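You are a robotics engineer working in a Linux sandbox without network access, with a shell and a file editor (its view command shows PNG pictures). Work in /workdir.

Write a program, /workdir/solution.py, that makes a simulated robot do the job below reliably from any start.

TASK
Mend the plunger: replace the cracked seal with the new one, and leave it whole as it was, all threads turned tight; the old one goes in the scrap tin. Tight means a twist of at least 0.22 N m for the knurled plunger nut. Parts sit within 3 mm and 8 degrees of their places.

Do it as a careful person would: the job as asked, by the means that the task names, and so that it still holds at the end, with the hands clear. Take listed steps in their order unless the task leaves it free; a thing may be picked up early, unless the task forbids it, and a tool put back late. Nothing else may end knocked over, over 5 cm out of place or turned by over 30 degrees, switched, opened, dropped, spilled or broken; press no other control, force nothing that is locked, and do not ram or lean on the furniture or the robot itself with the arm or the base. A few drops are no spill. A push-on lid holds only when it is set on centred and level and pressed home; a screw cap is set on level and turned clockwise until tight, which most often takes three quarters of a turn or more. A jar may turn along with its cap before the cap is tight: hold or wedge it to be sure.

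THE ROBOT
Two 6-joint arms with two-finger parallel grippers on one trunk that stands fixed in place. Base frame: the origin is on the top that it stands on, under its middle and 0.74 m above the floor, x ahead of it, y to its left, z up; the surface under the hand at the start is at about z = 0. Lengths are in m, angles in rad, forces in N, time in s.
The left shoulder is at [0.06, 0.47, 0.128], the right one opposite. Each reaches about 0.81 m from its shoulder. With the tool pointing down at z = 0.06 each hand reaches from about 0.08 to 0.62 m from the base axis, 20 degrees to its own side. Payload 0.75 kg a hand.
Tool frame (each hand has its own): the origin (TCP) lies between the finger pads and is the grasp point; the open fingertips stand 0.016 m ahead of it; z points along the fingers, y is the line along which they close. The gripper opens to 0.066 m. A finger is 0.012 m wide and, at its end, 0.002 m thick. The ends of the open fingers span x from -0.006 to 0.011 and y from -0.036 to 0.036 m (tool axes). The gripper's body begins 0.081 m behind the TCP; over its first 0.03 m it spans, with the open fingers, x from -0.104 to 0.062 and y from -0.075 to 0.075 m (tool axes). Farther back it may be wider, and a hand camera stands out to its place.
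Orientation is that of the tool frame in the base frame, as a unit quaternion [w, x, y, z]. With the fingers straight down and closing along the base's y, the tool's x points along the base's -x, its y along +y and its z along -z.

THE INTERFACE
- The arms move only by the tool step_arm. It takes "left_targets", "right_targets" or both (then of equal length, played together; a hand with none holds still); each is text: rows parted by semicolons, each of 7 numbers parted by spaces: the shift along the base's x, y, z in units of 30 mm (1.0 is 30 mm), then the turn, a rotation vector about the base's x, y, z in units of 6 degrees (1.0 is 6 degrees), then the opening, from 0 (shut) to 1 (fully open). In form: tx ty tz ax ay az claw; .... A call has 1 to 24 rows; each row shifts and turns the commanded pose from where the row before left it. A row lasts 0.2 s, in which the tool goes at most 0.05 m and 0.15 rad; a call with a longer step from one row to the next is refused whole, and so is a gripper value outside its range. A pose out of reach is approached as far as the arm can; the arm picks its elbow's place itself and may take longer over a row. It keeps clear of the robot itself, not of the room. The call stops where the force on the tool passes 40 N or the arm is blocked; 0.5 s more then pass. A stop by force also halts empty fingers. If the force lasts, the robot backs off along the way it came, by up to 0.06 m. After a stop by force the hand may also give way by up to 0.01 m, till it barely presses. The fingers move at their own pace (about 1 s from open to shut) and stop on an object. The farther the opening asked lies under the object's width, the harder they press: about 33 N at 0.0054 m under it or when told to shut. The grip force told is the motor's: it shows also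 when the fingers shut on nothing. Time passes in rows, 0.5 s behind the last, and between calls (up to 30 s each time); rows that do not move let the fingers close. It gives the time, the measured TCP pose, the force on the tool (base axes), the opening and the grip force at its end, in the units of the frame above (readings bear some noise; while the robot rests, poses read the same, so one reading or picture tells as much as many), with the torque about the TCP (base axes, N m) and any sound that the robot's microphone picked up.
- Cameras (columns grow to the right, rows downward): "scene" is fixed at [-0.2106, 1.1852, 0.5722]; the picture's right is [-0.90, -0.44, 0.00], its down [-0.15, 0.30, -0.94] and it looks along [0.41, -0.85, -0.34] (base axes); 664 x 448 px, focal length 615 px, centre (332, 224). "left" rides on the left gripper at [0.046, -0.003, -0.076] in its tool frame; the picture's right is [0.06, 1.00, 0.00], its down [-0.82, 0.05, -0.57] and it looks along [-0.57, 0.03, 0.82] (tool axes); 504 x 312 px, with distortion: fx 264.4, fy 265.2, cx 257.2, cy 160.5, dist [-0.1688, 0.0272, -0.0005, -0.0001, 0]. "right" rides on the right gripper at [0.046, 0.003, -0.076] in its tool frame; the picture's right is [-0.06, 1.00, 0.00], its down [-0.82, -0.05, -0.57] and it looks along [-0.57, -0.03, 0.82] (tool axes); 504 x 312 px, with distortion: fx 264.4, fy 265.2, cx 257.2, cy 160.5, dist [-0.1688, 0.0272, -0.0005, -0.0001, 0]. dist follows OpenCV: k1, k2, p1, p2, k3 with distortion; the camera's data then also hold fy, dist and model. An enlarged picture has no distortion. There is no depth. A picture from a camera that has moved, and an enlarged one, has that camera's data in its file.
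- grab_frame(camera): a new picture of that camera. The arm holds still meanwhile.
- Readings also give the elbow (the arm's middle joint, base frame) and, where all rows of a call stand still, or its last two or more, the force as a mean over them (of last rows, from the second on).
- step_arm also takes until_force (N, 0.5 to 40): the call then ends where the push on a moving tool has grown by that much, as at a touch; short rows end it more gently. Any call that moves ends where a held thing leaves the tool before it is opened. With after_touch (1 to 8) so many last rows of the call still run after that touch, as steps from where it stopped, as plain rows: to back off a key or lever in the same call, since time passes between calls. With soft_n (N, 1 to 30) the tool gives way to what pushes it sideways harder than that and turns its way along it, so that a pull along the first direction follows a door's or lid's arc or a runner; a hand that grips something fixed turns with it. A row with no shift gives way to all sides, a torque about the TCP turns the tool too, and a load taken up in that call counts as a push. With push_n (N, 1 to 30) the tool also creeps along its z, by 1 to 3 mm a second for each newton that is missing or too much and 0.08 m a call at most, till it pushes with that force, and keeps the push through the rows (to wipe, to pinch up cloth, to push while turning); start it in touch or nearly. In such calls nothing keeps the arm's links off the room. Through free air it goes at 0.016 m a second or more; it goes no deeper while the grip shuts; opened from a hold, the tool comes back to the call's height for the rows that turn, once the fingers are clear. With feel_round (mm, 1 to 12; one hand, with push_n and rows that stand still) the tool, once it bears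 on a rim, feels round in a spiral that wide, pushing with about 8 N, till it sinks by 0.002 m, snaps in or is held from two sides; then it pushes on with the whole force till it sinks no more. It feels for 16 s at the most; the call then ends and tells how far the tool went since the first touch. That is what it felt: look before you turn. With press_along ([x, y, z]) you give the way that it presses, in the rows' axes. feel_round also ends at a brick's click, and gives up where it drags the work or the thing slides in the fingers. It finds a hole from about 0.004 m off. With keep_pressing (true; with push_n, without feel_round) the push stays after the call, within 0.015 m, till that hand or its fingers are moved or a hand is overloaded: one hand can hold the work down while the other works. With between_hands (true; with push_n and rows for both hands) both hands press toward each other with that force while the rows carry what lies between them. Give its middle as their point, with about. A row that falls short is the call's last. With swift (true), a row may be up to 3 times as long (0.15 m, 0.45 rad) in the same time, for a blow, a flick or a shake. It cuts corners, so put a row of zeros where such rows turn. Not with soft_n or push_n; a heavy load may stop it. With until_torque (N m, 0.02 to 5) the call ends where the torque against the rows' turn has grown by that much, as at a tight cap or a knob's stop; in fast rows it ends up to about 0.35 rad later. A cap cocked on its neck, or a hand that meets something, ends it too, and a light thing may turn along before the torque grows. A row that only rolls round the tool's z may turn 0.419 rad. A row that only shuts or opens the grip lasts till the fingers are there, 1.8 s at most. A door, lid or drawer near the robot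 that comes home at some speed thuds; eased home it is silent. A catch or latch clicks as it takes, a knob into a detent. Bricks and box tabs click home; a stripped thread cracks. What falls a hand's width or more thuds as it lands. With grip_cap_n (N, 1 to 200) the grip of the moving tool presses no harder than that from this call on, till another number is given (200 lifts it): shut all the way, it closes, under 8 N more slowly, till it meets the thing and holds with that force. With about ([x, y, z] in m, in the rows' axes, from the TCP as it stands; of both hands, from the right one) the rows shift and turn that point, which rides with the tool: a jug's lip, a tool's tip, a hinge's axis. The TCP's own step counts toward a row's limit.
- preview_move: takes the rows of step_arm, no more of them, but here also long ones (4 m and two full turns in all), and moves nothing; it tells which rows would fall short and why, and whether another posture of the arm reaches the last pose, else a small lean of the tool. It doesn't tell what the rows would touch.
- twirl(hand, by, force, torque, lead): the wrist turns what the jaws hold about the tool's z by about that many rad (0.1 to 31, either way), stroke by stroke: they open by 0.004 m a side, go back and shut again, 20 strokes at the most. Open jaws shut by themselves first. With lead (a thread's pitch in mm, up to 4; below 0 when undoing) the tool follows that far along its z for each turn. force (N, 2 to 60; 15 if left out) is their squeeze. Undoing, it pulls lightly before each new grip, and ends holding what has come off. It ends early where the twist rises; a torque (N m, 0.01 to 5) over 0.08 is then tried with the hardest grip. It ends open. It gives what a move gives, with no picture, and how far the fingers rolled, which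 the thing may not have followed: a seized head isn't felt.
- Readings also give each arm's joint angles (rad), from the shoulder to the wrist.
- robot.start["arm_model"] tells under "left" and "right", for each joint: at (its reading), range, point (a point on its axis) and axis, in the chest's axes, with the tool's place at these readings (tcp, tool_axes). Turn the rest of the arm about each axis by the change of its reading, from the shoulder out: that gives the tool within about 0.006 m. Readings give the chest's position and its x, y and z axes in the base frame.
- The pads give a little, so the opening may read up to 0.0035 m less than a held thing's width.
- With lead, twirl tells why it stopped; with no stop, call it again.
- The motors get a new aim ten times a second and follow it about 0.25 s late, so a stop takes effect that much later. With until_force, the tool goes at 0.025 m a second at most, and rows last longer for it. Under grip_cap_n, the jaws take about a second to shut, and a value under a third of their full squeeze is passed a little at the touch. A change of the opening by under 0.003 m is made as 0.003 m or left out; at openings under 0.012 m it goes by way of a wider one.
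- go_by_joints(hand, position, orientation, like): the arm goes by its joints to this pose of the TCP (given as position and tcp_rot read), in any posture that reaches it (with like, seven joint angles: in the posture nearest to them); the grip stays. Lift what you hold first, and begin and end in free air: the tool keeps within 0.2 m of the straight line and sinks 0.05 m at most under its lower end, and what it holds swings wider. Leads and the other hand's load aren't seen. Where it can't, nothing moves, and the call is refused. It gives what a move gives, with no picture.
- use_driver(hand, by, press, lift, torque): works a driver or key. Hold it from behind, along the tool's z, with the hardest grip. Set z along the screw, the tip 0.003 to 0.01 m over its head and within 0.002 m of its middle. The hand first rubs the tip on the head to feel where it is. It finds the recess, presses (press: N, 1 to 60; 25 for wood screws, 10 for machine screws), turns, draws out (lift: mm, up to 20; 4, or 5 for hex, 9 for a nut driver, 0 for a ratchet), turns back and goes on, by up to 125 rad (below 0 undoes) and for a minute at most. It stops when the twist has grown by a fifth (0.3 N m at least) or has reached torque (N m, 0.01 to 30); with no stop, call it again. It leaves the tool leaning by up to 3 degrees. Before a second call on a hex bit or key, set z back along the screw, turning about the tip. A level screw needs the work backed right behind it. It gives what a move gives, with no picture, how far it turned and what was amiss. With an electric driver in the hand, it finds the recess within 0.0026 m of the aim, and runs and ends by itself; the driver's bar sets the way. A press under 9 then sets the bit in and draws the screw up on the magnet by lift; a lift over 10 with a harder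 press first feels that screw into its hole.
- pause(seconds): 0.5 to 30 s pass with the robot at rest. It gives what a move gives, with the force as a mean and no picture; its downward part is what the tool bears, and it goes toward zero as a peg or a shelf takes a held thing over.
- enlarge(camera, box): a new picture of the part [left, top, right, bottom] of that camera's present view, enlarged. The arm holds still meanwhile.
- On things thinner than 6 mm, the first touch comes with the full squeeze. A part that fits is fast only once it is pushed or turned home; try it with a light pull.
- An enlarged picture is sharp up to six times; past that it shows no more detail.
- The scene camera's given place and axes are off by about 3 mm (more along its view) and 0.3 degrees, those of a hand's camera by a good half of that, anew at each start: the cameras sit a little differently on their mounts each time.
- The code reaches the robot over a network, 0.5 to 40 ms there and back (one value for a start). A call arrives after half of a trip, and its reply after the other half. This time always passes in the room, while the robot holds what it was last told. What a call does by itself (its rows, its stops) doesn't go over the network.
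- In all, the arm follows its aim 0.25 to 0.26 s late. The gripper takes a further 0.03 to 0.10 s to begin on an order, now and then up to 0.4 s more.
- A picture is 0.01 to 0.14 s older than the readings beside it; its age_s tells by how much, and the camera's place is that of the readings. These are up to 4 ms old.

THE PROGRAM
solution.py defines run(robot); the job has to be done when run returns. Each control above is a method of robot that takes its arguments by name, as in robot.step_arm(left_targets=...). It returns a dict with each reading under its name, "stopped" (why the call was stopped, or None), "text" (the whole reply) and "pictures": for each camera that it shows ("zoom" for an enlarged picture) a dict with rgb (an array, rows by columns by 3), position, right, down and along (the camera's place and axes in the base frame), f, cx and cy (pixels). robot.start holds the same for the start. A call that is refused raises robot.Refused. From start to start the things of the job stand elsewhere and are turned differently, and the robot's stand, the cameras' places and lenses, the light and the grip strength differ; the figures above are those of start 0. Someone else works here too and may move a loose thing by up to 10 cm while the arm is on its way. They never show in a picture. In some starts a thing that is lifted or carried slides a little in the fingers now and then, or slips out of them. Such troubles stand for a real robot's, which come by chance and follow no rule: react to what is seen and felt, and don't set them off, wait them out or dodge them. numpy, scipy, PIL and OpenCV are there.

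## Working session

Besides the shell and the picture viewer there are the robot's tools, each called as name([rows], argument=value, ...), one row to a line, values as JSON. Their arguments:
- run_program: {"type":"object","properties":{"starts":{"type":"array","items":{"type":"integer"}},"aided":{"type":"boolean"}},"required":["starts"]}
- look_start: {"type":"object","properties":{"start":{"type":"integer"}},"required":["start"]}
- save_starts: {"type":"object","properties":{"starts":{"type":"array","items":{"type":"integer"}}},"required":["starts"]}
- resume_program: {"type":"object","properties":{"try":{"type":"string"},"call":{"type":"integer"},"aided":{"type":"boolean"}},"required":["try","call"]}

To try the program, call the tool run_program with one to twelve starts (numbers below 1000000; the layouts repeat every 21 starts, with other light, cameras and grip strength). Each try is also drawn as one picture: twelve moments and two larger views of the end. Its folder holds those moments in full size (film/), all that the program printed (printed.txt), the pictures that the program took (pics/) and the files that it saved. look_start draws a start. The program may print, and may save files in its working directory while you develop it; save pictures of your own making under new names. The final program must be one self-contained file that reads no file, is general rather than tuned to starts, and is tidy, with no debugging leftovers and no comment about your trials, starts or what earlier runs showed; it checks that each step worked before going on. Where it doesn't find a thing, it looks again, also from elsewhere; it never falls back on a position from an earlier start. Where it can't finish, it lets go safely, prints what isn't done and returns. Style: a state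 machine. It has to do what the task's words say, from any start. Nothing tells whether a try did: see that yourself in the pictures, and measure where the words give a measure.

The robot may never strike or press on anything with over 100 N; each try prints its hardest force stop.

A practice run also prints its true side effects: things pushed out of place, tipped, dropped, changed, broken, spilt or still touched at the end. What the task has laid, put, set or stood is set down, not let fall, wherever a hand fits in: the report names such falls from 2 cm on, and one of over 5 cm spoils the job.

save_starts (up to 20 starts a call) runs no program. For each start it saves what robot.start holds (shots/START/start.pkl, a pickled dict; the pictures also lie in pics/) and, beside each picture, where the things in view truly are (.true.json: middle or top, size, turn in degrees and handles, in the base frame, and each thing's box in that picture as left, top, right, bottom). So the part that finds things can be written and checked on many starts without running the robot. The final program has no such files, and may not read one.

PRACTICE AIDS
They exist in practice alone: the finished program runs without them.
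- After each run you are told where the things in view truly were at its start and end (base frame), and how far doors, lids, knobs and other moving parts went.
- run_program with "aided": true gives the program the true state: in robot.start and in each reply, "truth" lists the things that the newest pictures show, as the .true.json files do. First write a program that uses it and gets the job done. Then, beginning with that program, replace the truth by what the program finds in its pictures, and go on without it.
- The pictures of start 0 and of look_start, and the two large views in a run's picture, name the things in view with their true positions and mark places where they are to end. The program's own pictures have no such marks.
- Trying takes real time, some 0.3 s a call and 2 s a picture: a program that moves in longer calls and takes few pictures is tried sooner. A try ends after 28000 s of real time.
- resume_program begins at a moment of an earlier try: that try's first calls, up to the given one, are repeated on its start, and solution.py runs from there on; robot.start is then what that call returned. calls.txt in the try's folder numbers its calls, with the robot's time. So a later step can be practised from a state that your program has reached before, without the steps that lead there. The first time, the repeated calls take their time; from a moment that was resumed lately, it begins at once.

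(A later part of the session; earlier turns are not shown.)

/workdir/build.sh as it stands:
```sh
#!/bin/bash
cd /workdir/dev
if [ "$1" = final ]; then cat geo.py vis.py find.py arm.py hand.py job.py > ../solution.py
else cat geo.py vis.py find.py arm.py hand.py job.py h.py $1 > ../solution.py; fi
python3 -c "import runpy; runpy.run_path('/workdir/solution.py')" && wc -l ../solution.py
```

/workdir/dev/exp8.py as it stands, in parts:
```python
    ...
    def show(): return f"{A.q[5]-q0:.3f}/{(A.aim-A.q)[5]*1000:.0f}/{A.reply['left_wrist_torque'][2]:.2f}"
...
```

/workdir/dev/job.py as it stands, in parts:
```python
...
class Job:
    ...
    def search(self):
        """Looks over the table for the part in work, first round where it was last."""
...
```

```bash
cd /workdir; for d in runs/02[234]*; do echo -n "$(basename $d): "; awk '/TIGHTEN/{f=1} /FETCH cracked/{f=0} f' $d/out.txt | grep -E "roll" | tail -14 | awk '{printf "%s ", $6}'; grep "take nut" $d/out.txt | tail -1 | awk '{print " grip", $NF}'; done; cat runs/023_start140/printed.txt; grep -n "!!" runs/023_start140/out.txt | cut -c1-250
```

```text
022_start105: 0.08 0.09 0.08 0.09 0.05 0.05 0.12 0.27 0.29 0.35 0.39 0.46 0.47 0.14  grip 32.8
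022_start107: 0.03 -0.03 0.09 0.06 0.05 0.12 0.25 0.28 0.33 0.4 0.38 0.45 0.45 -0.06  grip 33.6
022_start109: 0.06 0.06 0.05 0.07 0.12 0.12 0.16 0.2 0.28 0.4 0.39 0.46 0.54 0.15  grip 33.2
022_start111: 0.44 0.17 0.24 0.14 0.44 0.41 0.27 0.39 -0.04 0.26 0.22 0.0 0.48 -0.16  grip 33.1
022_start113: 0.05 0.07 0.02 0.03 0.13 0.23 0.24 0.32 0.35 0.37 0.42 0.43 0.51 -0.01  grip 33.0
022_start114: 0.11 0.03 0.1 0.08 0.1 0.06 0.13 0.2 0.27 0.29 0.35 0.33 0.47 0.06  grip 33.1
022_start116: 0.08 0.04 0.1 0.19 0.18 0.2 0.26 0.15 0.32 0.41 0.46 0.42 0.53 -0.06  grip 33.0
022_start118: 0.04 0.08 0.06 0.05 0.08 0.12 0.19 0.2 0.25 0.26 0.37 0.4 0.49 -0.02  grip 32.5
022_start120: 0.06 0.11 0.08 0.11 0.04 0.11 0.1 0.3 0.34 0.38 0.4 0.4 0.43 0.09  grip 33.3
022_start122: 0.06 0.05 0.02 0.05 0.05 0.03 0.03 0.05 0.19 0.33 0.39 0.42 0.47 -0.09  grip 32.9
022_start124: -0.03 0.02 0.06 0.04 0.06 0.05 0.11 0.2 0.28 0.25 0.35 0.42 0.49 0.0  grip 33.2
022_start125: 0.06 0.05 0.04 0.11 0.02 0.07 0.13 0.26 0.36 0.33 0.41 0.46 0.49 -0.04  grip 33.3
023_start111: 0.08 0.06 0.08 0.08 0.13 0.06 0.08 0.12 0.15 0.33 0.38 0.44 0.48 -0.03  grip 33.0
023_start127: 0.08 0.05 0.05 0.08 0.03 0.08 0.06 0.07 0.05 0.16 0.42 0.44 0.54 0.0  grip 33.0
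023_start129: 0.05 0.02 0.01 0.05 0.04 0.08 0.16 0.31 0.39 0.4 0.44 0.45 0.5 0.07  grip 33.4
023_start131: 0.06 0.04 0.04 0.06 0.07 0.04 0.07 0.15 0.31 0.34 0.42 0.43 0.5 0.14  grip 32.8
023_start133: 0.02 0.02 0.07 0.11 0.2 0.17 0.21 0.22 0.26 0.36 0.35 0.4 0.47 0.04  grip 33.1
023_start136: 0.07 0.05 0.04 0.06 0.04 0.06 0.06 0.12 0.23 0.29 0.32 0.41 0.47 0.0  grip 33.0
023_start138: 0.09 0.09 0.16 0.28 0.31 0.41 0.39 0.37 0.29 0.27 0.19 0.04 0.54 -0.2  grip 32.9
023_start140: 0.03 0.06 0.03 0.05 0.03 0.0 0.04 0.08 0.08 0.15 0.34 0.39 0.49 0.01  grip 32.1
023_start142: 0.06 0.08 0.13 0.11 0.21 0.21 0.23 0.29 0.42 0.44 0.45 0.37 0.42 0.11  grip 32.8
023_start144: 0.08 0.11 0.05 0.1 0.12 0.08 0.06 0.09 0.15 0.29 0.33 0.38 0.47 -0.01  grip 33.1
023_start146: 0.09 0.1 0.11 0.21 0.19 0.18 0.27 0.31 0.28 0.37 0.4 0.43 0.49 0.04  grip 32.4
023_start153: 0.07 0.06 0.09 0.05 0.06 0.17 0.24 0.21 0.27 0.34 0.36 0.45 0.53 0.02  grip 33.7
024_start140: 0.02 0.07 0.04 0.12 0.18 0.17 0.24 0.31 0.33 0.37 0.42 0.45 0.52 0.02  grip 31.9
024_start144: 0.06 0.04 0.05 0.07 0.08 0.06 0.14 0.24 0.29 0.33 0.39 0.44 0.49 0.04  grip 32.9
024_start146: 0.08 0.03 0.05 0.03 0.11 0.05 0.04 0.07 0.06 0.14 0.34 0.46 0.53 -0.1  grip 32.8
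024_start165: 0.05 0.04 0.1 0.1 0.1 0.11 0.23 0.27 0.32 0.31 0.37 0.44 0.5 -0.02  grip 33.0
024_start186: 0.07 0.02 0.05 0.05 0.06 0.1 0.09 0.1 0.16 0.38 0.36 0.43 0.47 0.11  grip 33.2
Setback in thread_on: stopped in row 5 (left hand): the held thing left the tool; the commanded pose is now the measured one
Setback in fetch: stopped in row 3 (left hand): the held thing left the tool; the commanded pose is now the measured one
Done: the new seal is in, the nut is tight and the cracked seal lies in the tin.
cpu 49 looks 90
120:[191 248s]   !! ['stopped in row 5 (left hand): the held thing left the tool; the commanded pose is now the measured one']
217:[347 398s]   !! ['stopped in row 3 (left hand): the held thing left the tool; the commanded pose is now the measured one']
```

```bash
cd /workdir; awk '/TIGHTEN/{f=1} /FETCH cracked/{f=0} f' runs/023_start138/out.txt | tail -26 | cut -c1-150; grep -h "!!" runs/02[234]*/out.txt | sed -E 's/^\[[0-9]+ [0-9]+s\]//; s/row [0-9]+/row N/' | cut -c1-200 | sort | uniq -c; tail -60 runs/023_start138/moves.txt | head -45 | cut -c1-150
```

```text
[375 429s]    roll 0.48 T 0.1 [381.  122.1 128.7]
[376 430s]    roll 0.3 T 0.07 [381.  122.  128.7]
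[377 431s]    roll 0.12 T 0.1 [381.  122.  128.6]
[378 431s]    roll -0.06 T 0.12 [381.  122.  128.6]
[379 432s]    roll -0.24 T 0.06 [381.  122.  128.6]
[380 433s]    roll -0.42 T 0.08 [380.9 122.  128.6]
[381 434s]    roll -0.6 T 0.08 [380.9 122.  128.5]
[382 434s]    roll -0.78 T 0.09 [380.9 122.  128.5]
[383 435s]    roll -0.96 T 0.09 [380.9 122.  128.4]
[384 436s]    roll -1.13 T 0.09 [380.9 122.  128.4]
[385 436s]    roll -1.31 T 0.16 [380.9 122.  128.3]
[386 437s]    roll -1.48 T 0.28 [380.8 122.  128.3]
[387 438s]    roll -1.53 T 0.31 [380.8 122.  128.3]
[388 438s]    roll -1.56 T 0.41 [380.8 122.  128.3]
[389 439s]    roll -1.6 T 0.39 [380.9 122.  128.2]
[390 440s]    roll -1.64 T 0.37 [380.9 122.  128.2]
[391 441s]    roll -1.68 T 0.29 [380.9 122.  128.2]
[392 441s]    roll -1.72 T 0.27 [380.9 122.  128.2]
[393 442s]    roll -1.77 T 0.19 [380.9 122.  128.1]
[394 443s]    roll -1.82 T 0.04 [381.1 122.  128.1]
[395 443s]    roll -1.97 T 0.54 [381.4 122.3 128.1]
[396 444s]    roll -1.97 T -0.2 [381.4 122.3 128.1]
[396 444s]    pull_tight True
[396 444s]    release nut [382.2 122.6 115.1] t1/-103 lead [-2.2 -1.9  8.9  6.  -7.5  9.7]
[401 448s]    sight True s0.88/429 [381.5 121.5] rise 0.2 [-0.1  0.4 -0. ] 
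[401 448s]    on_rod nut True [ -0.4   0.2 115.2] s0.92/146
      4    !! ['stopped in row N (left hand): the held thing left the tool; the commanded pose is now the measured one']
     11    !! ['stopped in row N (left hand): the torque grew by the amount asked; the commanded pose is now the measured one']
[353 411s] roll l rows 1 [379.7 122.1 129.3] q[0.82, 0.43, 0.0, 1.31, 0.0, 1.42, -2.55] F[-2.   1.8  0.4] gap 33.0 trim[-4.2  7.5 -4.9  1.2  3.9 -6.7]
[354 412s] roll l rows 1 [379.8 122.3 129.3] q[0.82, 0.43, 0.0, 1.31, 0.01, 1.42, -2.73] F[-2.9  2.5 -0.3] gap 33.0 trim[-4.2  7.5 -4.9  1.2  3.9 -6.7
[355 412s] roll l rows 1 [380.1 122.6 129.4] q[0.82, 0.43, 0.0, 1.31, 0.01, 1.42, -2.92] F[-6.1  4.4  0.2] gap 33.0 trim[-4.2  7.5 -4.9  1.2  3.9 -6.7
[356 413s] roll l rows 1 [380.1 122.6 129.4] q[0.82, 0.43, 0.0, 1.31, 0.01, 1.42, -2.92] F[ 1.9 -1.7  2.1] gap 33.0 trim[-4.2  7.5 -4.9  1.2  3.9 -6.7
[357 414s] grip l rows 1 [379.9 122.3 129.4] q[0.82, 0.43, 0.0, 1.31, 0.01, 1.42, -2.91] F[-1.1  0.6  0.8] gap 44.0 trim[-4.2  7.5 -4.9  1.2  3.9 -6.7
[358 415s] grip l rows 1 [380.1 122.3 129.4] q[0.82, 0.43, 0.0, 1.31, 0.01, 1.42, -2.91] F[ 0.4 -0.5  0.3] gap 50.0 trim[-4.2  7.5 -4.9  1.2  3.9 -6.7
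[359 418s] roll l rows 15 [380.3 121.4 129.9] q[0.82, 0.43, 0.0, 1.3, 0.01, 1.42, 2.8] F[ 2.4 -2.   1.6] gap 50.0 trim[-4.2  7.5 -4.9  1.2  3.9 -6.7]
[361 419s] grip l rows 1 [380.7 122.2 129.8] q[0.82, 0.43, 0.0, 1.3, 0.01, 1.42, 2.81] F[-0.7  2.2  0. ] gap 33.0 trim[-4.2  7.5 -4.9  1.2  3.9 -6.7]
[362 420s] follow l rows 1 [380.7 122.2 129.8] q[0.82, 0.43, 0.0, 1.3, 0.01, 1.42, 2.81] F[ 5.1 -5.3  6.2] gap 33.0 trim[-4.2  7.5 -4.9  1.2  3.9 -6.7
[363 421s] roll l rows 1 [380.7 122.2 129.8] q[0.82, 0.43, 0.0, 1.3, 0.01, 1.42, 2.64] F[ 3.4 -3.5  4.1] gap 33.0 trim[-4.2  7.5 -4.9  1.2  3.9 -6.7]
[364 421s] roll l rows 1 [380.8 122.2 129.7] q[0.82, 0.43, 0.0, 1.3, 0.01, 1.42, 2.46] F[ 3.9 -3.7  4.6] gap 33.0 trim[-4.2  7.5 -4.9  1.2  3.9 -6.7]
[365 422s] roll l rows 1 [380.8 122.2 129.7] q[0.82, 0.43, 0.0, 1.3, 0.01, 1.42, 2.27] F[ 0.4 -1.   1.1] gap 33.0 trim[-4.2  7.5 -4.9  1.2  3.9 -6.7]
[366 423s] roll l rows 1 [380.8 122.2 129.6] q[0.82, 0.43, 0.0, 1.3, 0.01, 1.42, 2.1] F[-5.9  6.8 -0.2] gap 33.0 trim[-4.2  7.5 -4.9  1.2  3.9 -6.7]
[367 424s] roll l rows 1 [380.8 122.2 129.5] q[0.82, 0.43, 0.0, 1.31, 0.01, 1.42, 1.92] F[ 3.8 -4.   4.8] gap 33.0 trim[-4.2  7.5 -4.9  1.2  3.9 -6.7]
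[368 424s] roll l rows 1 [380.8 122.2 129.5] q[0.82, 0.43, 0.0, 1.31, 0.01, 1.42, 1.74] F[ 2.8 -3.2  4.1] gap 33.0 trim[-4.2  7.5 -4.9  1.2  3.9 -6.7]
[369 425s] roll l rows 1 [380.8 122.2 129.4] q[0.82, 0.43, 0.0, 1.31, 0.01, 1.42, 1.56] F[ 2.7 -1.2  1.8] gap 33.0 trim[-4.2  7.5 -4.9  1.2  3.9 -6.7]
[370 426s] roll l rows 1 [380.8 122.2 129.4] q[0.82, 0.43, 0.0, 1.31, 0.01, 1.42, 1.38] F[-7.8  7.7  0.1] gap 33.0 trim[-4.2  7.5 -4.9  1.2  3.9 -6.7]
[371 426s] roll l rows 1 [380.8 122.1 129.3] q[0.82, 0.43, 0.0, 1.3, 0.01, 1.42, 1.2] F[-9.3 11.  -3.3] gap 33.0 trim[-4.2  7.5 -4.9  1.2  3.9 -6.7]
[372 427s] roll l rows 1 [380.8 122.1 129.3] q[0.82, 0.43, 0.0, 1.3, 0.01, 1.42, 1.02] F[ 2.9 -3.3  1.5] gap 33.0 trim[-4.2  7.5 -4.9  1.2  3.9 -6.7]
[373 428s] roll l rows 1 [380.8 122.1 129.3] q[0.82, 0.43, 0.0, 1.3, 0.01, 1.42, 0.84] F[-7.4  8.1 -0.5] gap 33.0 trim[-4.2  7.5 -4.9  1.2  3.9 -6.7]
[374 429s] roll l rows 1 [381.  122.1 129.1] q[0.82, 0.43, 0.0, 1.3, 0.01, 1.42, 0.66] F[  9.2 -10.7   9.7] gap 33.0 trim[-4.2  7.5 -4.9  1.2  3.9 -6.
[375 429s] roll l rows 1 [381.  122.1 129. ] q[0.82, 0.43, 0.0, 1.3, 0.01, 1.42, 0.48] F[-3.4  1.8  0.8] gap 33.0 trim[-4.2  7.5 -4.9  1.2  3.9 -6.7]
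[376 430s] roll l rows 1 [381. 122. 129.] q[0.82, 0.43, 0.0, 1.3, 0.0, 1.42, 0.3] F[-6.5  7.9 -0.5] gap 33.0 trim[-4.2  7.5 -4.9  1.2  3.9 -6.7]
[377 431s] roll l rows 1 [381.  122.  128.9] q[0.82, 0.43, 0.0, 1.3, 0.0, 1.42, 0.12] F[ 4.2 -5.4  5.5] gap 33.0 trim[-4.2  7.5 -4.9  1.2  3.9 -6.7]
[378 431s] roll l rows 1 [381.  122.  128.9] q[0.82, 0.43, 0.0, 1.3, 0.0, 1.42, -0.06] F[ 1.6 -1.2  2. ] gap 33.0 trim[-4.2  7.5 -4.9  1.2  3.9 -6.7]
[379 432s] roll l rows 1 [381.  122.  128.9] q[0.82, 0.43, 0.0, 1.3, 0.0, 1.42, -0.24] F[ 1.6 -1.6  1.6] gap 33.0 trim[-4.2  7.5 -4.9  1.2  3.9 -6.7]
[380 433s] roll l rows 1 [380.9 122.  128.9] q[0.82, 0.43, 0.0, 1.3, 0.0, 1.42, -0.42] F[-1.1  1.   0.3] gap 33.0 trim[-4.2  7.5 -4.9  1.2  3.9 -6.7]
[381 434s] roll l rows 1 [380.9 122.  128.8] q[0.82, 0.43, 0.0, 1.3, 0.0, 1.42, -0.6] F[ 0.4 -1.9  1.7] gap 33.0 trim[-4.2  7.5 -4.9  1.2  3.9 -6.7]
[382 434s] roll l rows 1 [380.9 122.  128.8] q[0.83, 0.43, 0.0, 1.3, 0.0, 1.42, -0.78] F[ 1.4 -0.6  2.2] gap 33.0 trim[-4.2  7.5 -4.9  1.2  3.9 -6.7]
[383 435s] roll l rows 1 [380.9 122.  128.7] q[0.83, 0.43, 0.0, 1.3, 0.0, 1.42, -0.96] F[ 1.2 -1.8  1.4] gap 33.0 trim[-4.2  7.5 -4.9  1.2  3.9 -6.7]
[384 436s] roll l rows 1 [380.9 122.  128.7] q[0.83, 0.43, 0.0, 1.3, 0.0, 1.42, -1.13] F[ 2.2 -1.2  2.2] gap 33.0 trim[-4.2  7.5 -4.9  1.2  3.9 -6.7]
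[385 436s] roll l rows 1 [380.9 122.  128.6] q[0.83, 0.43, 0.0, 1.3, 0.0, 1.42, -1.31] F[ 0.4 -1.6  1.4] gap 33.0 trim[-4.2  7.5 -4.9  1.2  3.9 -6.7]
[386 437s] roll l rows 1 [380.8 122.  128.6] q[0.83, 0.43, 0.0, 1.3, 0.0, 1.42, -1.48] F[ 1.2 -1.6  1.7] gap 33.0 trim[-4.2  7.5 -4.9  1.2  3.9 -6.7]
[387 438s] roll l rows 1 [380.8 122.  128.6] q[0.83, 0.43, 0.0, 1.3, 0.0, 1.42, -1.53] F[ 1.4 -0.9  2.2] gap 33.0 trim[-4.2  7.5 -4.9  1.2  3.9 -6.7]
[388 438s] roll l rows 1 [380.8 122.  128.6] q[0.83, 0.43, 0.0, 1.3, 0.0, 1.42, -1.56] F[ 1.1 -2.5  3.2] gap 33.0 trim[-4.2  7.5 -4.9  1.2  3.9 -6.7]
[389 439s] roll l rows 1 [380.9 122.  128.5] q[0.83, 0.43, 0.0, 1.3, 0.0, 1.42, -1.6] F[ 3.6 -3.3  2.5] gap 33.0 trim[-4.2  7.5 -4.9  1.2  3.9 -6.7]
[390 440s] roll l rows 1 [380.9 122.  128.5] q[0.83, 0.43, 0.0, 1.3, 0.0, 1.42, -1.64] F[ 2.8 -4.7  3.5] gap 33.0 trim[-4.2  7.5 -4.9  1.2  3.9 -6.7]
[391 441s] roll l rows 1 [380.9 122.  128.5] q[0.83, 0.43, 0.0, 1.3, 0.0, 1.42, -1.68] F[ 3.1 -4.3  2.4] gap 33.0 trim[-4.2  7.5 -4.9  1.2  3.9 -6.7]
[392 441s] roll l rows 1 [380.9 122.  128.5] q[0.83, 0.43, 0.0, 1.31, 0.0, 1.42, -1.72] F[ 4.  -4.   3.6] gap 33.0 trim[-4.2  7.5 -4.9  1.2  3.9 -6.7]
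[393 442s] roll l rows 1 [380.9 122.  128.4] q[0.83, 0.43, 0.0, 1.31, 0.0, 1.42, -1.77] F[ 3.7 -3.4  2.4] gap 32.8 trim[-4.2  7.5 -4.9  1.2  3.9 -6.7]
[394 443s] roll l rows 1 [381.1 122.  128.4] q[0.83, 0.43, 0.0, 1.31, 0.0, 1.41, -1.82] F[ 3.5 -3.6  3.1] gap 32.5 trim[-4.2  7.5 -4.9  1.2  3.9 -6.7]
[395 443s] roll l rows 1 [381.4 122.3 128.4] q[0.82, 0.43, 0.0, 1.31, 0.0, 1.41, -1.97] F[ 4.1 -3.7  3.1] gap 32.3 trim[-4.2  7.5 -4.9  1.2  3.9 -6.7]
[396 444s] roll l rows 1 [381.4 122.3 128.4] q[0.82, 0.43, 0.0, 1.31, 0.0, 1.41, -1.97] F[-1.   2.1 -0.9] gap 32.3 trim[-4.2  7.5 -4.9  1.2  3.9 -6.7]
[397 445s] grip l rows 1 [381.  121.9 128.4] q[0.82, 0.43, 0.0, 1.31, 0.0, 1.41, -1.96] F[-1.2  1.2 -1.7] gap 43.2 trim[-4.2  7.5 -4.9  1.2  3.9 -6.7]
[398 446s] follow l rows 2 [380.8 121.9 162.9] q[0.82, 0.42, 0.0, 1.2, 0.0, 1.53, -1.96] F[-1.5  1.3 -8.5] gap 43.2 trim[-4.2  7.5 -4.9  1.2  3.9 -6.7
```

```bash
cd /workdir; ./build.sh final; cp solution.py keep/sol_025_final.py; awk 'length>120' solution.py | wc -l; grep -n "open(\|pickle\|truth\|TODO\|start [0-9]" solution.py; grep -n "print(" solution.py; python3 -m pyflakes solution.py 2>&1 | head; python3 -c "
import random; random.seed(5)
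L=list(range(21)); random.shuffle(L)
print([21*random.randrange(20,40000)+l for l in L+L[:3]])"
```

```text
1737 ../solution.py
0
1040:                print(f"Setback in {state.__name__}: {setback}")
1248:        print("Done: the new seal is in, the nut is tight and the cracked seal lies in the tin.")
1254:        print("Not done:", ", ".join(undone))
python3.13: No module named pyflakes
[18479, 298687, 562143, 385074, 251005, 536391, 220065, 99421, 191399, 612613, 174785, 182423, 2866, 7731, 288678, 296975, 228669, 229546, 398570, 432083, 274153, 742538, 282244, 250440]
```

run_program(starts=[18479,298687,562143,385074,251005,536391,220065,99421,191399,612613,174785,182423])

```text
start 18479: the program ran to its end; ended at 518 s after 427 calls; force stops 0; side effects: none; picture: runs/025_start18479/film.png
truly, at the start (base frame, m): plunger stand middle [0.409, 0.186, 0.065], turned -106.0 degrees; seal middle [0.443, 0.551, 0.017], turned -164.0 degrees; brass spacer middle [0.409, 0.186, 0.073], turned -106.0 degrees; seal middle [0.409, 0.186, 0.094], turned -106.0 degrees; brass follower middle [0.409, 0.186, 0.102], turned -106.0 degrees; knurled plunger nut middle [0.409, 0.186, 0.123], turned -106.0 degrees; cracked seal middle [0.409, 0.186, 0.064], turned -106.0 degrees; scrap tin top [0.332, 0.006, 0.004], turned -101.0 degrees; scrap tin middle [0.332, 0.006, 0.018], turned -101.0 degrees; plunger leaflet middle [0.613, 0.22, 0.133], turned -90.0 degrees; plunger parts board middle [0.333, 0.517, 0.008], turned -90.0 degrees; brown shorts middle [0.311, -0.382, 0.032], its own corners (two of the hem, then the upper outer ends) [[0.268, -0.343, 0.001], [0.288, -0.45, 0.001], [0.316, -0.461, 0.023], [0.225, -0.35, 0.001]], the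 middle of its top edge [0.324, -0.462, 0.051], 21% lying open
truly, at the end (base frame, m): plunger stand middle [0.408, 0.185, 0.065], turned -106.0 degrees; seal middle [0.409, 0.185, 0.064], turned -142.0 degrees; brass spacer middle [0.409, 0.186, 0.073], turned -121.0 degrees; seal middle [0.408, 0.185, 0.094], turned -121.0 degrees; brass follower middle [0.408, 0.185, 0.102], turned -109.0 degrees; knurled plunger nut middle [0.408, 0.185, 0.123], turned 93.0 degrees; cracked seal middle [0.331, 0.008, 0.012], turned -91.0 degrees; scrap tin top [0.332, 0.006, 0.004], turned -101.0 degrees; plunger parts board middle [0.333, 0.517, 0.008], turned -90.0 degrees; brown shorts middle [0.311, -0.382, 0.032], its own corners (two of the hem, then the upper outer ends) [[0.268, -0.343, 0.001], [0.288, -0.45, 0.001], [0.316, -0.461, 0.023], [0.225, -0.35, 0.001]], the middle of its top edge [0.324, -0.462, 0.051], 21% lying open; plunger leaflet middle [0.613, 0.22, 0.133], turned -90.0 degrees; scrap tin middle [0.332, 0.006, 0.018], turned -101.0 degrees
Done: the new seal is in, the nut is tight and the cracked seal lies in the tin.

start 298687: the program ran to its end; ended at 566 s after 488 calls; force stops 0; side effects: none; picture: runs/025_start298687/film.png
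truly, at the start (base frame, m): plunger stand middle [0.397, 0.109, 0.065], turned -98.0 degrees; seal middle [0.394, 0.371, 0.017], turned 90.0 degrees; brass spacer middle [0.397, 0.109, 0.073], turned -98.0 degrees; seal middle [0.397, 0.109, 0.094], turned -98.0 degrees; brass follower middle [0.397, 0.109, 0.102], turned -98.0 degrees; knurled plunger nut middle [0.397, 0.109, 0.123], turned -98.0 degrees; cracked seal middle [0.397, 0.109, 0.064], turned -98.0 degrees; scrap tin top [0.341, -0.084, 0.004], turned -71.0 degrees; scrap tin middle [0.341, -0.084, 0.018], turned -71.0 degrees; plunger parts board middle [0.325, 0.382, 0.008], turned -93.0 degrees; plunger leaflet middle [0.61, 0.114, 0.133], turned -91.0 degrees
truly, at the end (base frame, m): plunger stand middle [0.397, 0.109, 0.065], turned -98.0 degrees; seal middle [0.396, 0.11, 0.064], turned 106.0 degrees; brass spacer middle [0.396, 0.109, 0.073], turned -124.0 degrees; seal middle [0.396, 0.109, 0.094], turned -93.0 degrees; brass follower middle [0.397, 0.109, 0.102], turned -113.0 degrees; knurled plunger nut middle [0.397, 0.109, 0.123], turned -37.0 degrees; cracked seal middle [0.343, -0.085, 0.012], turned -65.0 degrees; scrap tin top [0.341, -0.084, 0.004], turned -70.0 degrees; plunger parts board middle [0.325, 0.382, 0.008], turned -93.0 degrees; brown shorts middle [0.311, -0.482, 0.032], its own corners (two of the hem, then the upper outer ends) [[0.268, -0.443, 0.001], [0.288, -0.55, 0.001], [0.316, -0.561, 0.023], [0.225, -0.45, 0.001]], the middle of its top edge [0.324, -0.562, 0.051], 21% lying open; scrap tin middle [0.341, -0.084, 0.018], turned -70.0 degrees
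Setback in fetch: stopped in row 3 (left hand): the held thing left the tool; the commanded pose is now the measured one
Setback in put_aside: stopped in row 1 (left hand): the held thing left the tool; the commanded pose is now the measured one
Done: the new seal is in, the nut is tight and the cracked seal lies in the tin.

start 562143: the program ran to its end; ended at 471 s after 391 calls; force stops 0; side effects: none; picture: runs/025_start562143/film.png
truly, at the start (base frame, m): plunger stand middle [0.399, 0.144, 0.065], turned -107.0 degrees; seal middle [0.383, 0.35, 0.017], turned 178.0 degrees; brass spacer middle [0.399, 0.144, 0.073], turned -107.0 degrees; seal middle [0.399, 0.144, 0.094], turned -107.0 degrees; brass follower middle [0.399, 0.144, 0.102], turned -107.0 degrees; knurled plunger nut middle [0.399, 0.144, 0.123], turned -107.0 degrees; cracked seal middle [0.399, 0.144, 0.064], turned -107.0 degrees; scrap tin top [0.424, -0.061, 0.004], turned -98.0 degrees; brown shorts middle [0.311, -0.482, 0.032], its own corners (two of the hem, then the upper outer ends) [[0.268, -0.443, 0.001], [0.288, -0.55, 0.001], [0.316, -0.561, 0.023], [0.225, -0.45, 0.001]], the middle of its top edge [0.324, -0.562, 0.051], 21% lying open; plunger parts board middle [0.333, 0.39, 0.008], turned -90.0 degrees; plunger leaflet middle [0.621, 0.097, 0.133], turned -90.0 degrees; scrap tin middle [0.424, -0.061, 0.018], turned -98.0 degrees
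truly, at the end (base frame, m): plunger stand middle [0.399, 0.144, 0.065], turned -107.0 degrees; seal middle [0.399, 0.144, 0.064], turned -161.0 degrees; brass spacer middle [0.4, 0.144, 0.073], turned -122.0 degrees; seal middle [0.4, 0.144, 0.094], turned -142.0 degrees; brass follower middle [0.4, 0.144, 0.102], turned -119.0 degrees; knurled plunger nut middle [0.399, 0.144, 0.123], turned 54.0 degrees; cracked seal middle [0.424, -0.063, 0.012], turned -88.0 degrees; scrap tin top [0.424, -0.061, 0.004], turned -98.0 degrees; plunger parts board middle [0.333, 0.39, 0.008], turned -90.0 degrees; brown shorts middle [0.311, -0.482, 0.032], its own corners (two of the hem, then the upper outer ends) [[0.268, -0.443, 0.001], [0.288, -0.55, 0.001], [0.316, -0.561, 0.023], [0.225, -0.45, 0.001]], the middle of its top edge [0.324, -0.562, 0.051], 21% lying open; scrap tin middle [0.424, -0.061, 0.018], turned -98.0 degrees
Done: the new seal is in, the nut is tight and the cracked seal lies in the tin.

start 385074: the program ran to its end; ended at 550 s after 510 calls; force stops 0; side effects: none; picture: runs/025_start385074/film.png
truly, at the start (base frame, m): plunger stand middle [0.394, 0.061, 0.065], turned -102.0 degrees; seal middle [0.383, 0.421, 0.017], turned 71.0 degrees; brass spacer middle [0.394, 0.061, 0.073], turned -102.0 degrees; seal middle [0.394, 0.061, 0.094], turned -102.0 degrees; brass follower middle [0.394, 0.061, 0.102], turned -102.0 degrees; knurled plunger nut middle [0.394, 0.061, 0.123], turned -102.0 degrees; cracked seal middle [0.394, 0.061, 0.064], turned -102.0 degrees; scrap tin top [0.329, -0.133, 0.004], turned -69.0 degrees; scrap tin middle [0.329, -0.133, 0.018], turned -69.0 degrees; plunger parts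 board middle [0.328, 0.341, 0.008], turned -91.0 degrees; plunger leaflet middle [0.621, 0.075, 0.133], turned -90.0 degrees
truly, at the end (base frame, m): plunger stand middle [0.394, 0.06, 0.065], turned -102.0 degrees; seal middle [0.394, 0.06, 0.064], turned 87.0 degrees; brass spacer middle [0.394, 0.061, 0.073], turned -116.0 degrees; seal middle [0.394, 0.06, 0.094], turned -121.0 degrees; brass follower middle [0.394, 0.06, 0.102], turned -103.0 degrees; knurled plunger nut middle [0.394, 0.06, 0.123], turned 61.0 degrees; cracked seal middle [0.33, -0.133, 0.012], turned -76.0 degrees; scrap tin top [0.329, -0.133, 0.004], turned -69.0 degrees; plunger parts board middle [0.328, 0.341, 0.008], turned -91.0 degrees; brown shorts middle [0.311, -0.532, 0.032], its own corners (two of the hem, then the upper outer ends) [[0.268, -0.493, 0.001], [0.288, -0.6, 0.001], [0.316, -0.611, 0.023], [0.225, -0.5, 0.001]], the middle of its top edge [0.325, -0.612, 0.051], 21% lying open; scrap tin middle [0.329, -0.133, 0.018], turned -69.0 degrees
Done: the new seal is in, the nut is tight and the cracked seal lies in the tin.

start 251005: the program ran to its end; ended at 511 s after 444 calls; force stops 0; side effects: none; picture: runs/025_start251005/film.png
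truly, at the start (base frame, m): plunger stand middle [0.38, 0.04, 0.065], turned -76.0 degrees; seal middle [0.31, 0.233, 0.017], turned 32.0 degrees; brass spacer middle [0.38, 0.04, 0.073], turned -76.0 degrees; seal middle [0.38, 0.04, 0.094], turned -76.0 degrees; brass follower middle [0.38, 0.04, 0.102], turned -76.0 degrees; knurled plunger nut middle [0.38, 0.04, 0.123], turned -76.0 degrees; cracked seal middle [0.38, 0.04, 0.064], turned -76.0 degrees; scrap tin top [0.399, -0.151, 0.004], turned -95.0 degrees; scrap tin middle [0.399, -0.151, 0.018], turned -95.0 degrees; plunger parts board middle [0.333, 0.34, 0.008], turned -90.0 degrees; plunger leaflet middle [0.612, 0.082, 0.133], turned -90.0 degrees
truly, at the end (base frame, m): plunger stand middle [0.381, 0.04, 0.065], turned -76.0 degrees; seal middle [0.381, 0.04, 0.064], turned 52.0 degrees; brass spacer middle [0.381, 0.041, 0.073], turned -96.0 degrees; seal middle [0.381, 0.041, 0.094], turned -94.0 degrees; brass follower middle [0.38, 0.04, 0.102], turned -69.0 degrees; knurled plunger nut middle [0.381, 0.04, 0.123], turned -28.0 degrees; cracked seal middle [0.397, -0.15, 0.012], turned -61.0 degrees; scrap tin top [0.399, -0.151, 0.004], turned -95.0 degrees; plunger parts board middle [0.333, 0.34, 0.008], turned -90.0 degrees; brown shorts middle [0.311, -0.532, 0.032], its own corners (two of the hem, then the upper outer ends) [[0.268, -0.493, 0.001], [0.288, -0.6, 0.001], [0.316, -0.611, 0.023], [0.225, -0.5, 0.001]], the middle of its top edge [0.325, -0.612, 0.051], 21% lying open; scrap tin middle [0.399, -0.151, 0.018], turned -95.0 degrees
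Done: the new seal is in, the nut is tight and the cracked seal lies in the tin.

start 536391: the program ran to its end; ended at 494 s after 428 calls; force stops 0; side effects: none; picture: runs/025_start536391/film.png
truly, at the start (base frame, m): plunger stand middle [0.407, 0.142, 0.065], turned -100.0 degrees; seal middle [0.432, 0.482, 0.017], turned 159.0 degrees; brass spacer middle [0.407, 0.142, 0.073], turned -100.0 degrees; seal middle [0.407, 0.142, 0.094], turned -100.0 degrees; brass follower middle [0.407, 0.142, 0.102], turned -100.0 degrees; knurled plunger nut middle [0.407, 0.142, 0.123], turned -100.0 degrees; cracked seal middle [0.407, 0.142, 0.064], turned -100.0 degrees; scrap tin top [0.364, -0.084, 0.004], turned -85.0 degrees; scrap tin middle [0.364, -0.084, 0.018], turned -85.0 degrees; plunger leaflet middle [0.613, 0.12, 0.133], turned -90.0 degrees; plunger parts board middle [0.329, 0.436, 0.008], turned -92.0 degrees
truly, at the end (base frame, m): plunger stand middle [0.407, 0.142, 0.065], turned -100.0 degrees; seal middle [0.407, 0.142, 0.064], turned -174.0 degrees; brass spacer middle [0.407, 0.142, 0.073], turned 173.0 degrees; seal middle [0.407, 0.142, 0.094], turned -117.0 degrees; brass follower middle [0.407, 0.141, 0.102], turned -118.0 degrees; knurled plunger nut middle [0.407, 0.142, 0.123], turned 59.0 degrees; cracked seal middle [0.365, -0.083, 0.012], turned -76.0 degrees; scrap tin top [0.364, -0.084, 0.004], turned -85.0 degrees; plunger parts board middle [0.329, 0.436, 0.008], turned -92.0 degrees; brown shorts middle [0.311, -0.482, 0.032], its own corners (two of the hem, then the upper outer ends) [[0.268, -0.443, 0.001], [0.288, -0.55, 0.001], [0.316, -0.561, 0.023], [0.225, -0.45, 0.001]],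 the middle of its top edge [0.325, -0.562, 0.051], 21% lying open; scrap tin middle [0.364, -0.084, 0.018], turned -85.0 degrees
Done: the new seal is in, the nut is tight and the cracked seal lies in the tin.

start 220065: the program ran to its end; ended at 499 s after 419 calls; force stops 0; side effects: none; picture: runs/025_start220065/film.png
truly, at the start (base frame, m): plunger stand middle [0.428, 0.156, 0.065], turned -92.0 degrees; seal middle [0.386, 0.415, 0.017], turned -111.0 degrees; brass spacer middle [0.428, 0.156, 0.073], turned -92.0 degrees; seal middle [0.428, 0.156, 0.094], turned -92.0 degrees; brass follower middle [0.428, 0.156, 0.102], turned -92.0 degrees; knurled plunger nut middle [0.428, 0.156, 0.123], turned -92.0 degrees; cracked seal middle [0.428, 0.156, 0.064], turned -92.0 degrees; scrap tin top [0.361, -0.076, 0.004], turned -115.0 degrees; scrap tin middle [0.361, -0.076, 0.018], turned -115.0 degrees; plunger parts board middle [0.329, 0.399, 0.008], turned -93.0 degrees; plunger leaflet middle [0.613, 0.12, 0.133], turned -90.0 degrees
truly, at the end (base frame, m): plunger stand middle [0.425, 0.154, 0.065], turned -94.0 degrees; seal middle [0.425, 0.155, 0.064], turned -84.0 degrees; brass spacer middle [0.425, 0.154, 0.073], turned -125.0 degrees; seal middle [0.426, 0.154, 0.094], turned -110.0 degrees; brass follower middle [0.425, 0.154, 0.102], turned -110.0 degrees; knurled plunger nut middle [0.425, 0.154, 0.123], turned -74.0 degrees; cracked seal middle [0.363, -0.075, 0.012], turned -72.0 degrees; scrap tin top [0.361, -0.076, 0.004], turned -115.0 degrees; plunger parts board middle [0.329, 0.399, 0.008], turned -93.0 degrees; brown shorts middle [0.311, -0.482, 0.032], its own corners (two of the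 hem, then the upper outer ends) [[0.268, -0.443, 0.001], [0.288, -0.55, 0.001], [0.316, -0.561, 0.023], [0.225, -0.45, 0.001]], the middle of its top edge [0.325, -0.562, 0.051], 21% lying open; scrap tin middle [0.361, -0.076, 0.018], turned -115.0 degrees
Done: the new seal is in, the nut is tight and the cracked seal lies in the tin.

start 99421: the program ran to its end; ended at 491 s after 432 calls; force stops 0; side effects: none; picture: runs/025_start99421/film.png
truly, at the start (base frame, m): plunger stand middle [0.408, 0.081, 0.065], turned -74.0 degrees; seal middle [0.435, 0.417, 0.017], turned -175.0 degrees; brass spacer middle [0.408, 0.081, 0.073], turned -74.0 degrees; seal middle [0.408, 0.081, 0.094], turned -74.0 degrees; brass follower middle [0.408, 0.081, 0.102], turned -74.0 degrees; knurled plunger nut middle [0.408, 0.081, 0.123], turned -74.0 degrees; cracked seal middle [0.408, 0.081, 0.064], turned -74.0 degrees; scrap tin top [0.35, -0.104, 0.004], turned -76.0 degrees; scrap tin middle [0.35, -0.104, 0.018], turned -76.0 degrees; plunger leaflet middle [0.611, 0.118, 0.133], turned -91.0 degrees; plunger parts board middle [0.329, 0.389, 0.008], turned -91.0 degrees; brown shorts middle [0.311, -0.482, 0.032], its own corners (two of the hem, then the upper outer ends) [[0.268, -0.443, 0.001], [0.288, -0.55, 0.001], [0.316, -0.561, 0.023], [0.225, -0.45, 0.001]], the middle of its top edge [0.324, -0.562, 0.051], 21% lying open
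truly, at the end (base frame, m): plunger stand middle [0.408, 0.081, 0.065], turned -74.0 degrees; seal middle [0.407, 0.081, 0.064], turned -155.0 degrees; brass spacer middle [0.407, 0.081, 0.073], turned -74.0 degrees; seal middle [0.407, 0.081, 0.094], turned -97.0 degrees; brass follower middle [0.407, 0.081, 0.102], turned -76.0 degrees; knurled plunger nut middle [0.408, 0.081, 0.123], turned 144.0 degrees; cracked seal middle [0.349, -0.105, 0.012], turned -43.0 degrees; scrap tin top [0.35, -0.104, 0.004], turned -76.0 degrees; plunger parts board middle [0.329, 0.389, 0.008], turned -91.0 degrees; brown shorts middle [0.311, -0.482, 0.032], its own corners (two of the hem, then the upper outer ends) [[0.268, -0.443, 0.001], [0.288, -0.55, 0.001], [0.316, -0.561, 0.023], [0.225, -0.45, 0.001]], the middle of its top edge [0.324, -0.562, 0.051], 21% lying open; scrap tin middle [0.35, -0.104, 0.018], turned -76.0 degrees
Done: the new seal is in, the nut is tight and the cracked seal lies in the tin.

start 191399: the program ran to its end; ended at 512 s after 443 calls; force stops 0; side effects: none; picture: runs/025_start191399/film.png
truly, at the start (base frame, m): plunger stand middle [0.363, 0.096, 0.065], turned -91.0 degrees; seal middle [0.361, 0.354, 0.017], turned 66.0 degrees; brass spacer middle [0.363, 0.096, 0.073], turned -91.0 degrees; seal middle [0.363, 0.096, 0.094], turned -91.0 degrees; brass follower middle [0.363, 0.096, 0.102], turned -91.0 degrees; knurled plunger nut middle [0.363, 0.096, 0.123], turned -91.0 degrees; cracked seal middle [0.363, 0.096, 0.064], turned -91.0 degrees; scrap tin top [0.424, -0.073, 0.004], turned -80.0 degrees; scrap tin middle [0.424, -0.073, 0.018], turned -80.0 degrees; plunger parts board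 middle [0.329, 0.398, 0.008], turned -90.0 degrees; plunger leaflet middle [0.619, 0.146, 0.133], turned -91.0 degrees
truly, at the end (base frame, m): plunger stand middle [0.362, 0.096, 0.065], turned -91.0 degrees; seal middle [0.363, 0.096, 0.064], turned 80.0 degrees; brass spacer middle [0.363, 0.096, 0.073], turned -108.0 degrees; seal middle [0.362, 0.096, 0.094], turned -110.0 degrees; brass follower middle [0.363, 0.096, 0.102], turned -94.0 degrees; knurled plunger nut middle [0.362, 0.096, 0.123], turned -54.0 degrees; cracked seal middle [0.423, -0.072, 0.012], turned -64.0 degrees; scrap tin top [0.424, -0.073, 0.004], turned -80.0 degrees; plunger parts board middle [0.329, 0.398, 0.008], turned -90.0 degrees; brown shorts middle [0.311, -0.482, 0.032], its own corners (two of the hem, then the upper outer ends) [[0.268, -0.443, 0.001], [0.288, -0.55, 0.001], [0.316, -0.561, 0.023], [0.225, -0.45, 0.001]], the middle of its top edge [0.324, -0.562, 0.051], 21% lying open; scrap tin middle [0.424, -0.073, 0.018], turned -80.0 degrees; plunger leaflet middle [0.619, 0.146, 0.133], turned -91.0 degrees
Setback in lift_off: stopped in row 6 (left hand): the held thing left the tool; the commanded pose is now the measured one
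Done: the new seal is in, the nut is tight and the cracked seal lies in the tin.

start 612613: the program ran to its end; ended at 485 s after 405 calls; force stops 0; side effects: none; picture: runs/025_start612613/film.png
truly, at the start (base frame, m): plunger stand middle [0.377, 0.161, 0.065], turned -87.0 degrees; seal middle [0.33, 0.357, 0.017], turned 91.0 degrees; brass spacer middle [0.377, 0.161, 0.073], turned -87.0 degrees; seal middle [0.377, 0.161, 0.094], turned -87.0 degrees; brass follower middle [0.377, 0.161, 0.102], turned -87.0 degrees; knurled plunger nut middle [0.377, 0.161, 0.123], turned -87.0 degrees; cracked seal middle [0.377, 0.161, 0.064], turned -87.0 degrees; scrap tin top [0.353, -0.087, 0.004], turned -92.0 degrees; scrap tin middle [0.353, -0.087, 0.018], turned -92.0 degrees; plunger parts board middle [0.33, 0.4, 0.008], turned -93.0 degrees; plunger leaflet middle [0.613, 0.12, 0.133], turned -90.0 degrees
truly, at the end (base frame, m): plunger stand middle [0.377, 0.161, 0.065], turned -87.0 degrees; seal middle [0.376, 0.161, 0.064], turned 116.0 degrees; brass spacer middle [0.376, 0.162, 0.073], turned -106.0 degrees; seal middle [0.377, 0.161, 0.094], turned -120.0 degrees; brass follower middle [0.376, 0.162, 0.102], turned -106.0 degrees; knurled plunger nut middle [0.377, 0.161, 0.123], turned 53.0 degrees; cracked seal middle [0.355, -0.087, 0.012], turned -64.0 degrees; scrap tin top [0.353, -0.087, 0.004], turned -92.0 degrees; plunger parts board middle [0.33, 0.4, 0.008], turned -93.0 degrees; brown shorts middle [0.311, -0.482, 0.032], its own corners (two of the hem, then the upper outer ends) [[0.268, -0.443, 0.001], [0.288, -0.55, 0.001], [0.316, -0.561, 0.023], [0.225, -0.45, 0.001]], the middle of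 its top edge [0.324, -0.562, 0.051], 21% lying open; scrap tin middle [0.353, -0.087, 0.018], turned -92.0 degrees
Done: the new seal is in, the nut is tight and the cracked seal lies in the tin.

start 174785: the program ran to its end; ended at 522 s after 463 calls; force stops 0; side effects: none; picture: runs/025_start174785/film.png
truly, at the start (base frame, m): plunger stand middle [0.388, 0.065, 0.065], turned -118.0 degrees; seal middle [0.438, 0.37, 0.017], turned 121.0 degrees; brass spacer middle [0.388, 0.065, 0.073], turned -118.0 degrees; seal middle [0.388, 0.065, 0.094], turned -118.0 degrees; brass follower middle [0.388, 0.065, 0.102], turned -118.0 degrees; knurled plunger nut middle [0.388, 0.065, 0.123], turned -118.0 degrees; cracked seal middle [0.388, 0.065, 0.064], turned -118.0 degrees; scrap tin top [0.362, -0.118, 0.004], turned -85.0 degrees; scrap tin middle [0.362, -0.118, 0.018], turned -85.0 degrees; plunger parts board middle [0.333, 0.34, 0.008], turned -90.0 degrees; plunger leaflet middle [0.619, 0.074, 0.133], turned -89.0 degrees
truly, at the end (base frame, m): plunger stand middle [0.388, 0.065, 0.065], turned -118.0 degrees; seal middle [0.388, 0.065, 0.064], turned 144.0 degrees; brass spacer middle [0.388, 0.065, 0.073], turned -134.0 degrees; seal middle [0.388, 0.065, 0.094], turned -135.0 degrees; brass follower middle [0.388, 0.065, 0.102], turned -128.0 degrees; knurled plunger nut middle [0.388, 0.065, 0.123], turned 60.0 degrees; cracked seal middle [0.364, -0.118, 0.012], turned -93.0 degrees; scrap tin top [0.362, -0.118, 0.004], turned -85.0 degrees; plunger parts board middle [0.333, 0.34, 0.008], turned -90.0 degrees; brown shorts middle [0.311, -0.532, 0.032], its own corners (two of the hem, then the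 upper outer ends) [[0.268, -0.493, 0.001], [0.288, -0.6, 0.001], [0.316, -0.611, 0.023], [0.225, -0.5, 0.001]], the middle of its top edge [0.324, -0.612, 0.051], 21% lying open; scrap tin middle [0.362, -0.118, 0.018], turned -85.0 degrees
Done: the new seal is in, the nut is tight and the cracked seal lies in the tin.

start 182423: the program ran to its end; ended at 475 s after 418 calls; force stops 0; side effects: none; picture: runs/025_start182423/film.png
truly, at the start (base frame, m): plunger stand middle [0.402, 0.124, 0.065], turned -75.0 degrees; seal middle [0.329, 0.393, 0.017], turned 80.0 degrees; brass spacer middle [0.402, 0.124, 0.073], turned -75.0 degrees; seal middle [0.402, 0.124, 0.094], turned -75.0 degrees; brass follower middle [0.402, 0.124, 0.102], turned -75.0 degrees; knurled plunger nut middle [0.402, 0.124, 0.123], turned -75.0 degrees; cracked seal middle [0.402, 0.124, 0.064], turned -75.0 degrees; scrap tin top [0.399, -0.09, 0.004], turned -58.0 degrees; scrap tin middle [0.399, -0.09, 0.018], turned -58.0 degrees; plunger leaflet middle [0.617, 0.087, 0.133], turned -91.0 degrees; plunger parts board middle [0.334, 0.436, 0.008], turned -90.0 degrees
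truly, at the end (base frame, m): plunger stand middle [0.402, 0.124, 0.065], turned -75.0 degrees; seal middle [0.402, 0.124, 0.064], turned 95.0 degrees; brass spacer middle [0.401, 0.124, 0.073], turned -89.0 degrees; seal middle [0.402, 0.124, 0.094], turned -91.0 degrees; brass follower middle [0.401, 0.124, 0.102], turned -77.0 degrees; cracked seal middle [0.399, -0.09, 0.012], turned -56.0 degrees; scrap tin top [0.399, -0.09, 0.004], turned -58.0 degrees; plunger parts board middle [0.334, 0.436, 0.008], turned -90.0 degrees; brown shorts middle [0.311, -0.482, 0.032], its own corners (two of the hem, then the upper outer ends) [[0.268, -0.443, 0.001], [0.288, -0.55, 0.001], [0.316, -0.561, 0.023], [0.225, -0.45, 0.001]], the middle of its top edge [0.325, -0.562, 0.051], 21% lying open; scrap tin middle [0.399, -0.09, 0.018], turned -58.0 degrees
Done: the new seal is in, the nut is tight and the cracked seal lies in the tin.
```

```bash
cd /workdir; ls runs/025_start182423/pics | grep png | tail -12; tail -40 runs/025_start182423/calls.txt | cut -c1-140
```

```text
324_zoom.png
334_zoom.png
345_zoom.png
361_zoom.png
370_zoom.png
400_zoom.png
440_zoom.png
443_right.png
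445_zoom.png
450_zoom.png
452_right.png
459_zoom.png
379 428.5 s step_arm
380 429.2 s step_arm
381 429.9 s step_arm
382 430.6 s step_arm
383 431.4 s step_arm
384 432.1 s step_arm
385 432.8 s step_arm
386 433.5 s step_arm
387 434.2 s step_arm
388 435.0 s step_arm
389 435.7 s step_arm
390 436.4 s step_arm
391 437.1 s step_arm
392 437.8 s step_arm
393 438.5 s step_arm
394 439.2 s step_arm
395 440.1 s step_arm
396 441.1 s step_arm
397 442.6 s step_arm
398 443.3 s step_arm
399 443.3 s enlarge
400 447.3 s step_arm
401 451.5 s step_arm
402 451.5 s grab_frame
403 454.8 s step_arm
404 454.8 s enlarge
405 457.3 s step_arm
406 458.0 s step_arm
407 459.6 s step_arm
408 460.5 s step_arm
409 460.5 s enlarge
410 463.5 s step_arm
411 463.5 s grab_frame
412 464.9 s step_arm
413 465.6 s step_arm
414 466.5 s step_arm
415 467.5 s step_arm
416 468.4 s step_arm
417 468.4 s enlarge
418 474.6 s step_arm
```

View /workdir/runs/025_start182423/film.png

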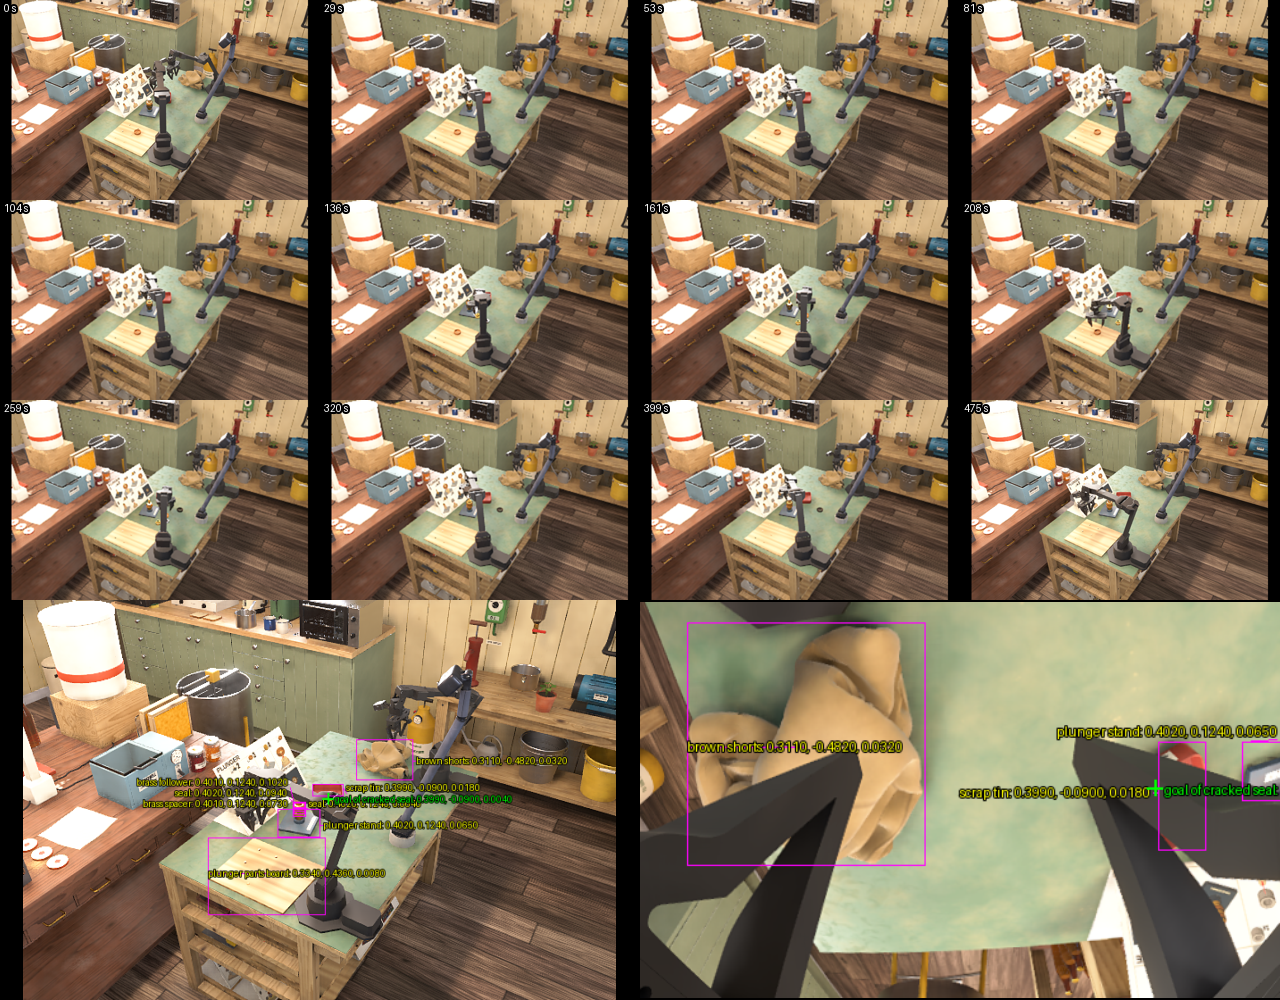

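```bash
cd /workdir; python3 - <<'E'
import cv2,glob,numpy as np,re
rows=[]
for d in sorted(glob.glob('runs/025_*')):
    ps=sorted(glob.glob(d+'/pics/*.png'),key=lambda p:int(re.search(r'/(\d+)_',p[len(d):]).group(1)))
    rights=[i for i,p in enumerate(ps) if p.endswith('right.png') and i>3]
    i=rights[0] if rights else len(ps)-1
    i=[k for k in rights if k>len(ps)-14][0]
    im=cv2.imread(ps[i-1]); im=cv2.resize(im,(400,248)); cv2.putText(im,d[9:]+' '+ps[i-1].split('/')[-1],(4,16),0,0.5,(0,255,255),1); rows.append(im)
cv2.imwrite('/tmp/show.png',np.vstack([np.hstack(rows[i:i+4]) for i in range(0,12,4)]))
d='runs/025_start182423/pics/'
cv2.imwrite('/tmp/show2.png',np.hstack([cv2.resize(cv2.imread(d+n),(504,312)) for n in ('440_zoom.png','443_right.png','459_zoom.png')]))
E
```

```text
(no output)
```

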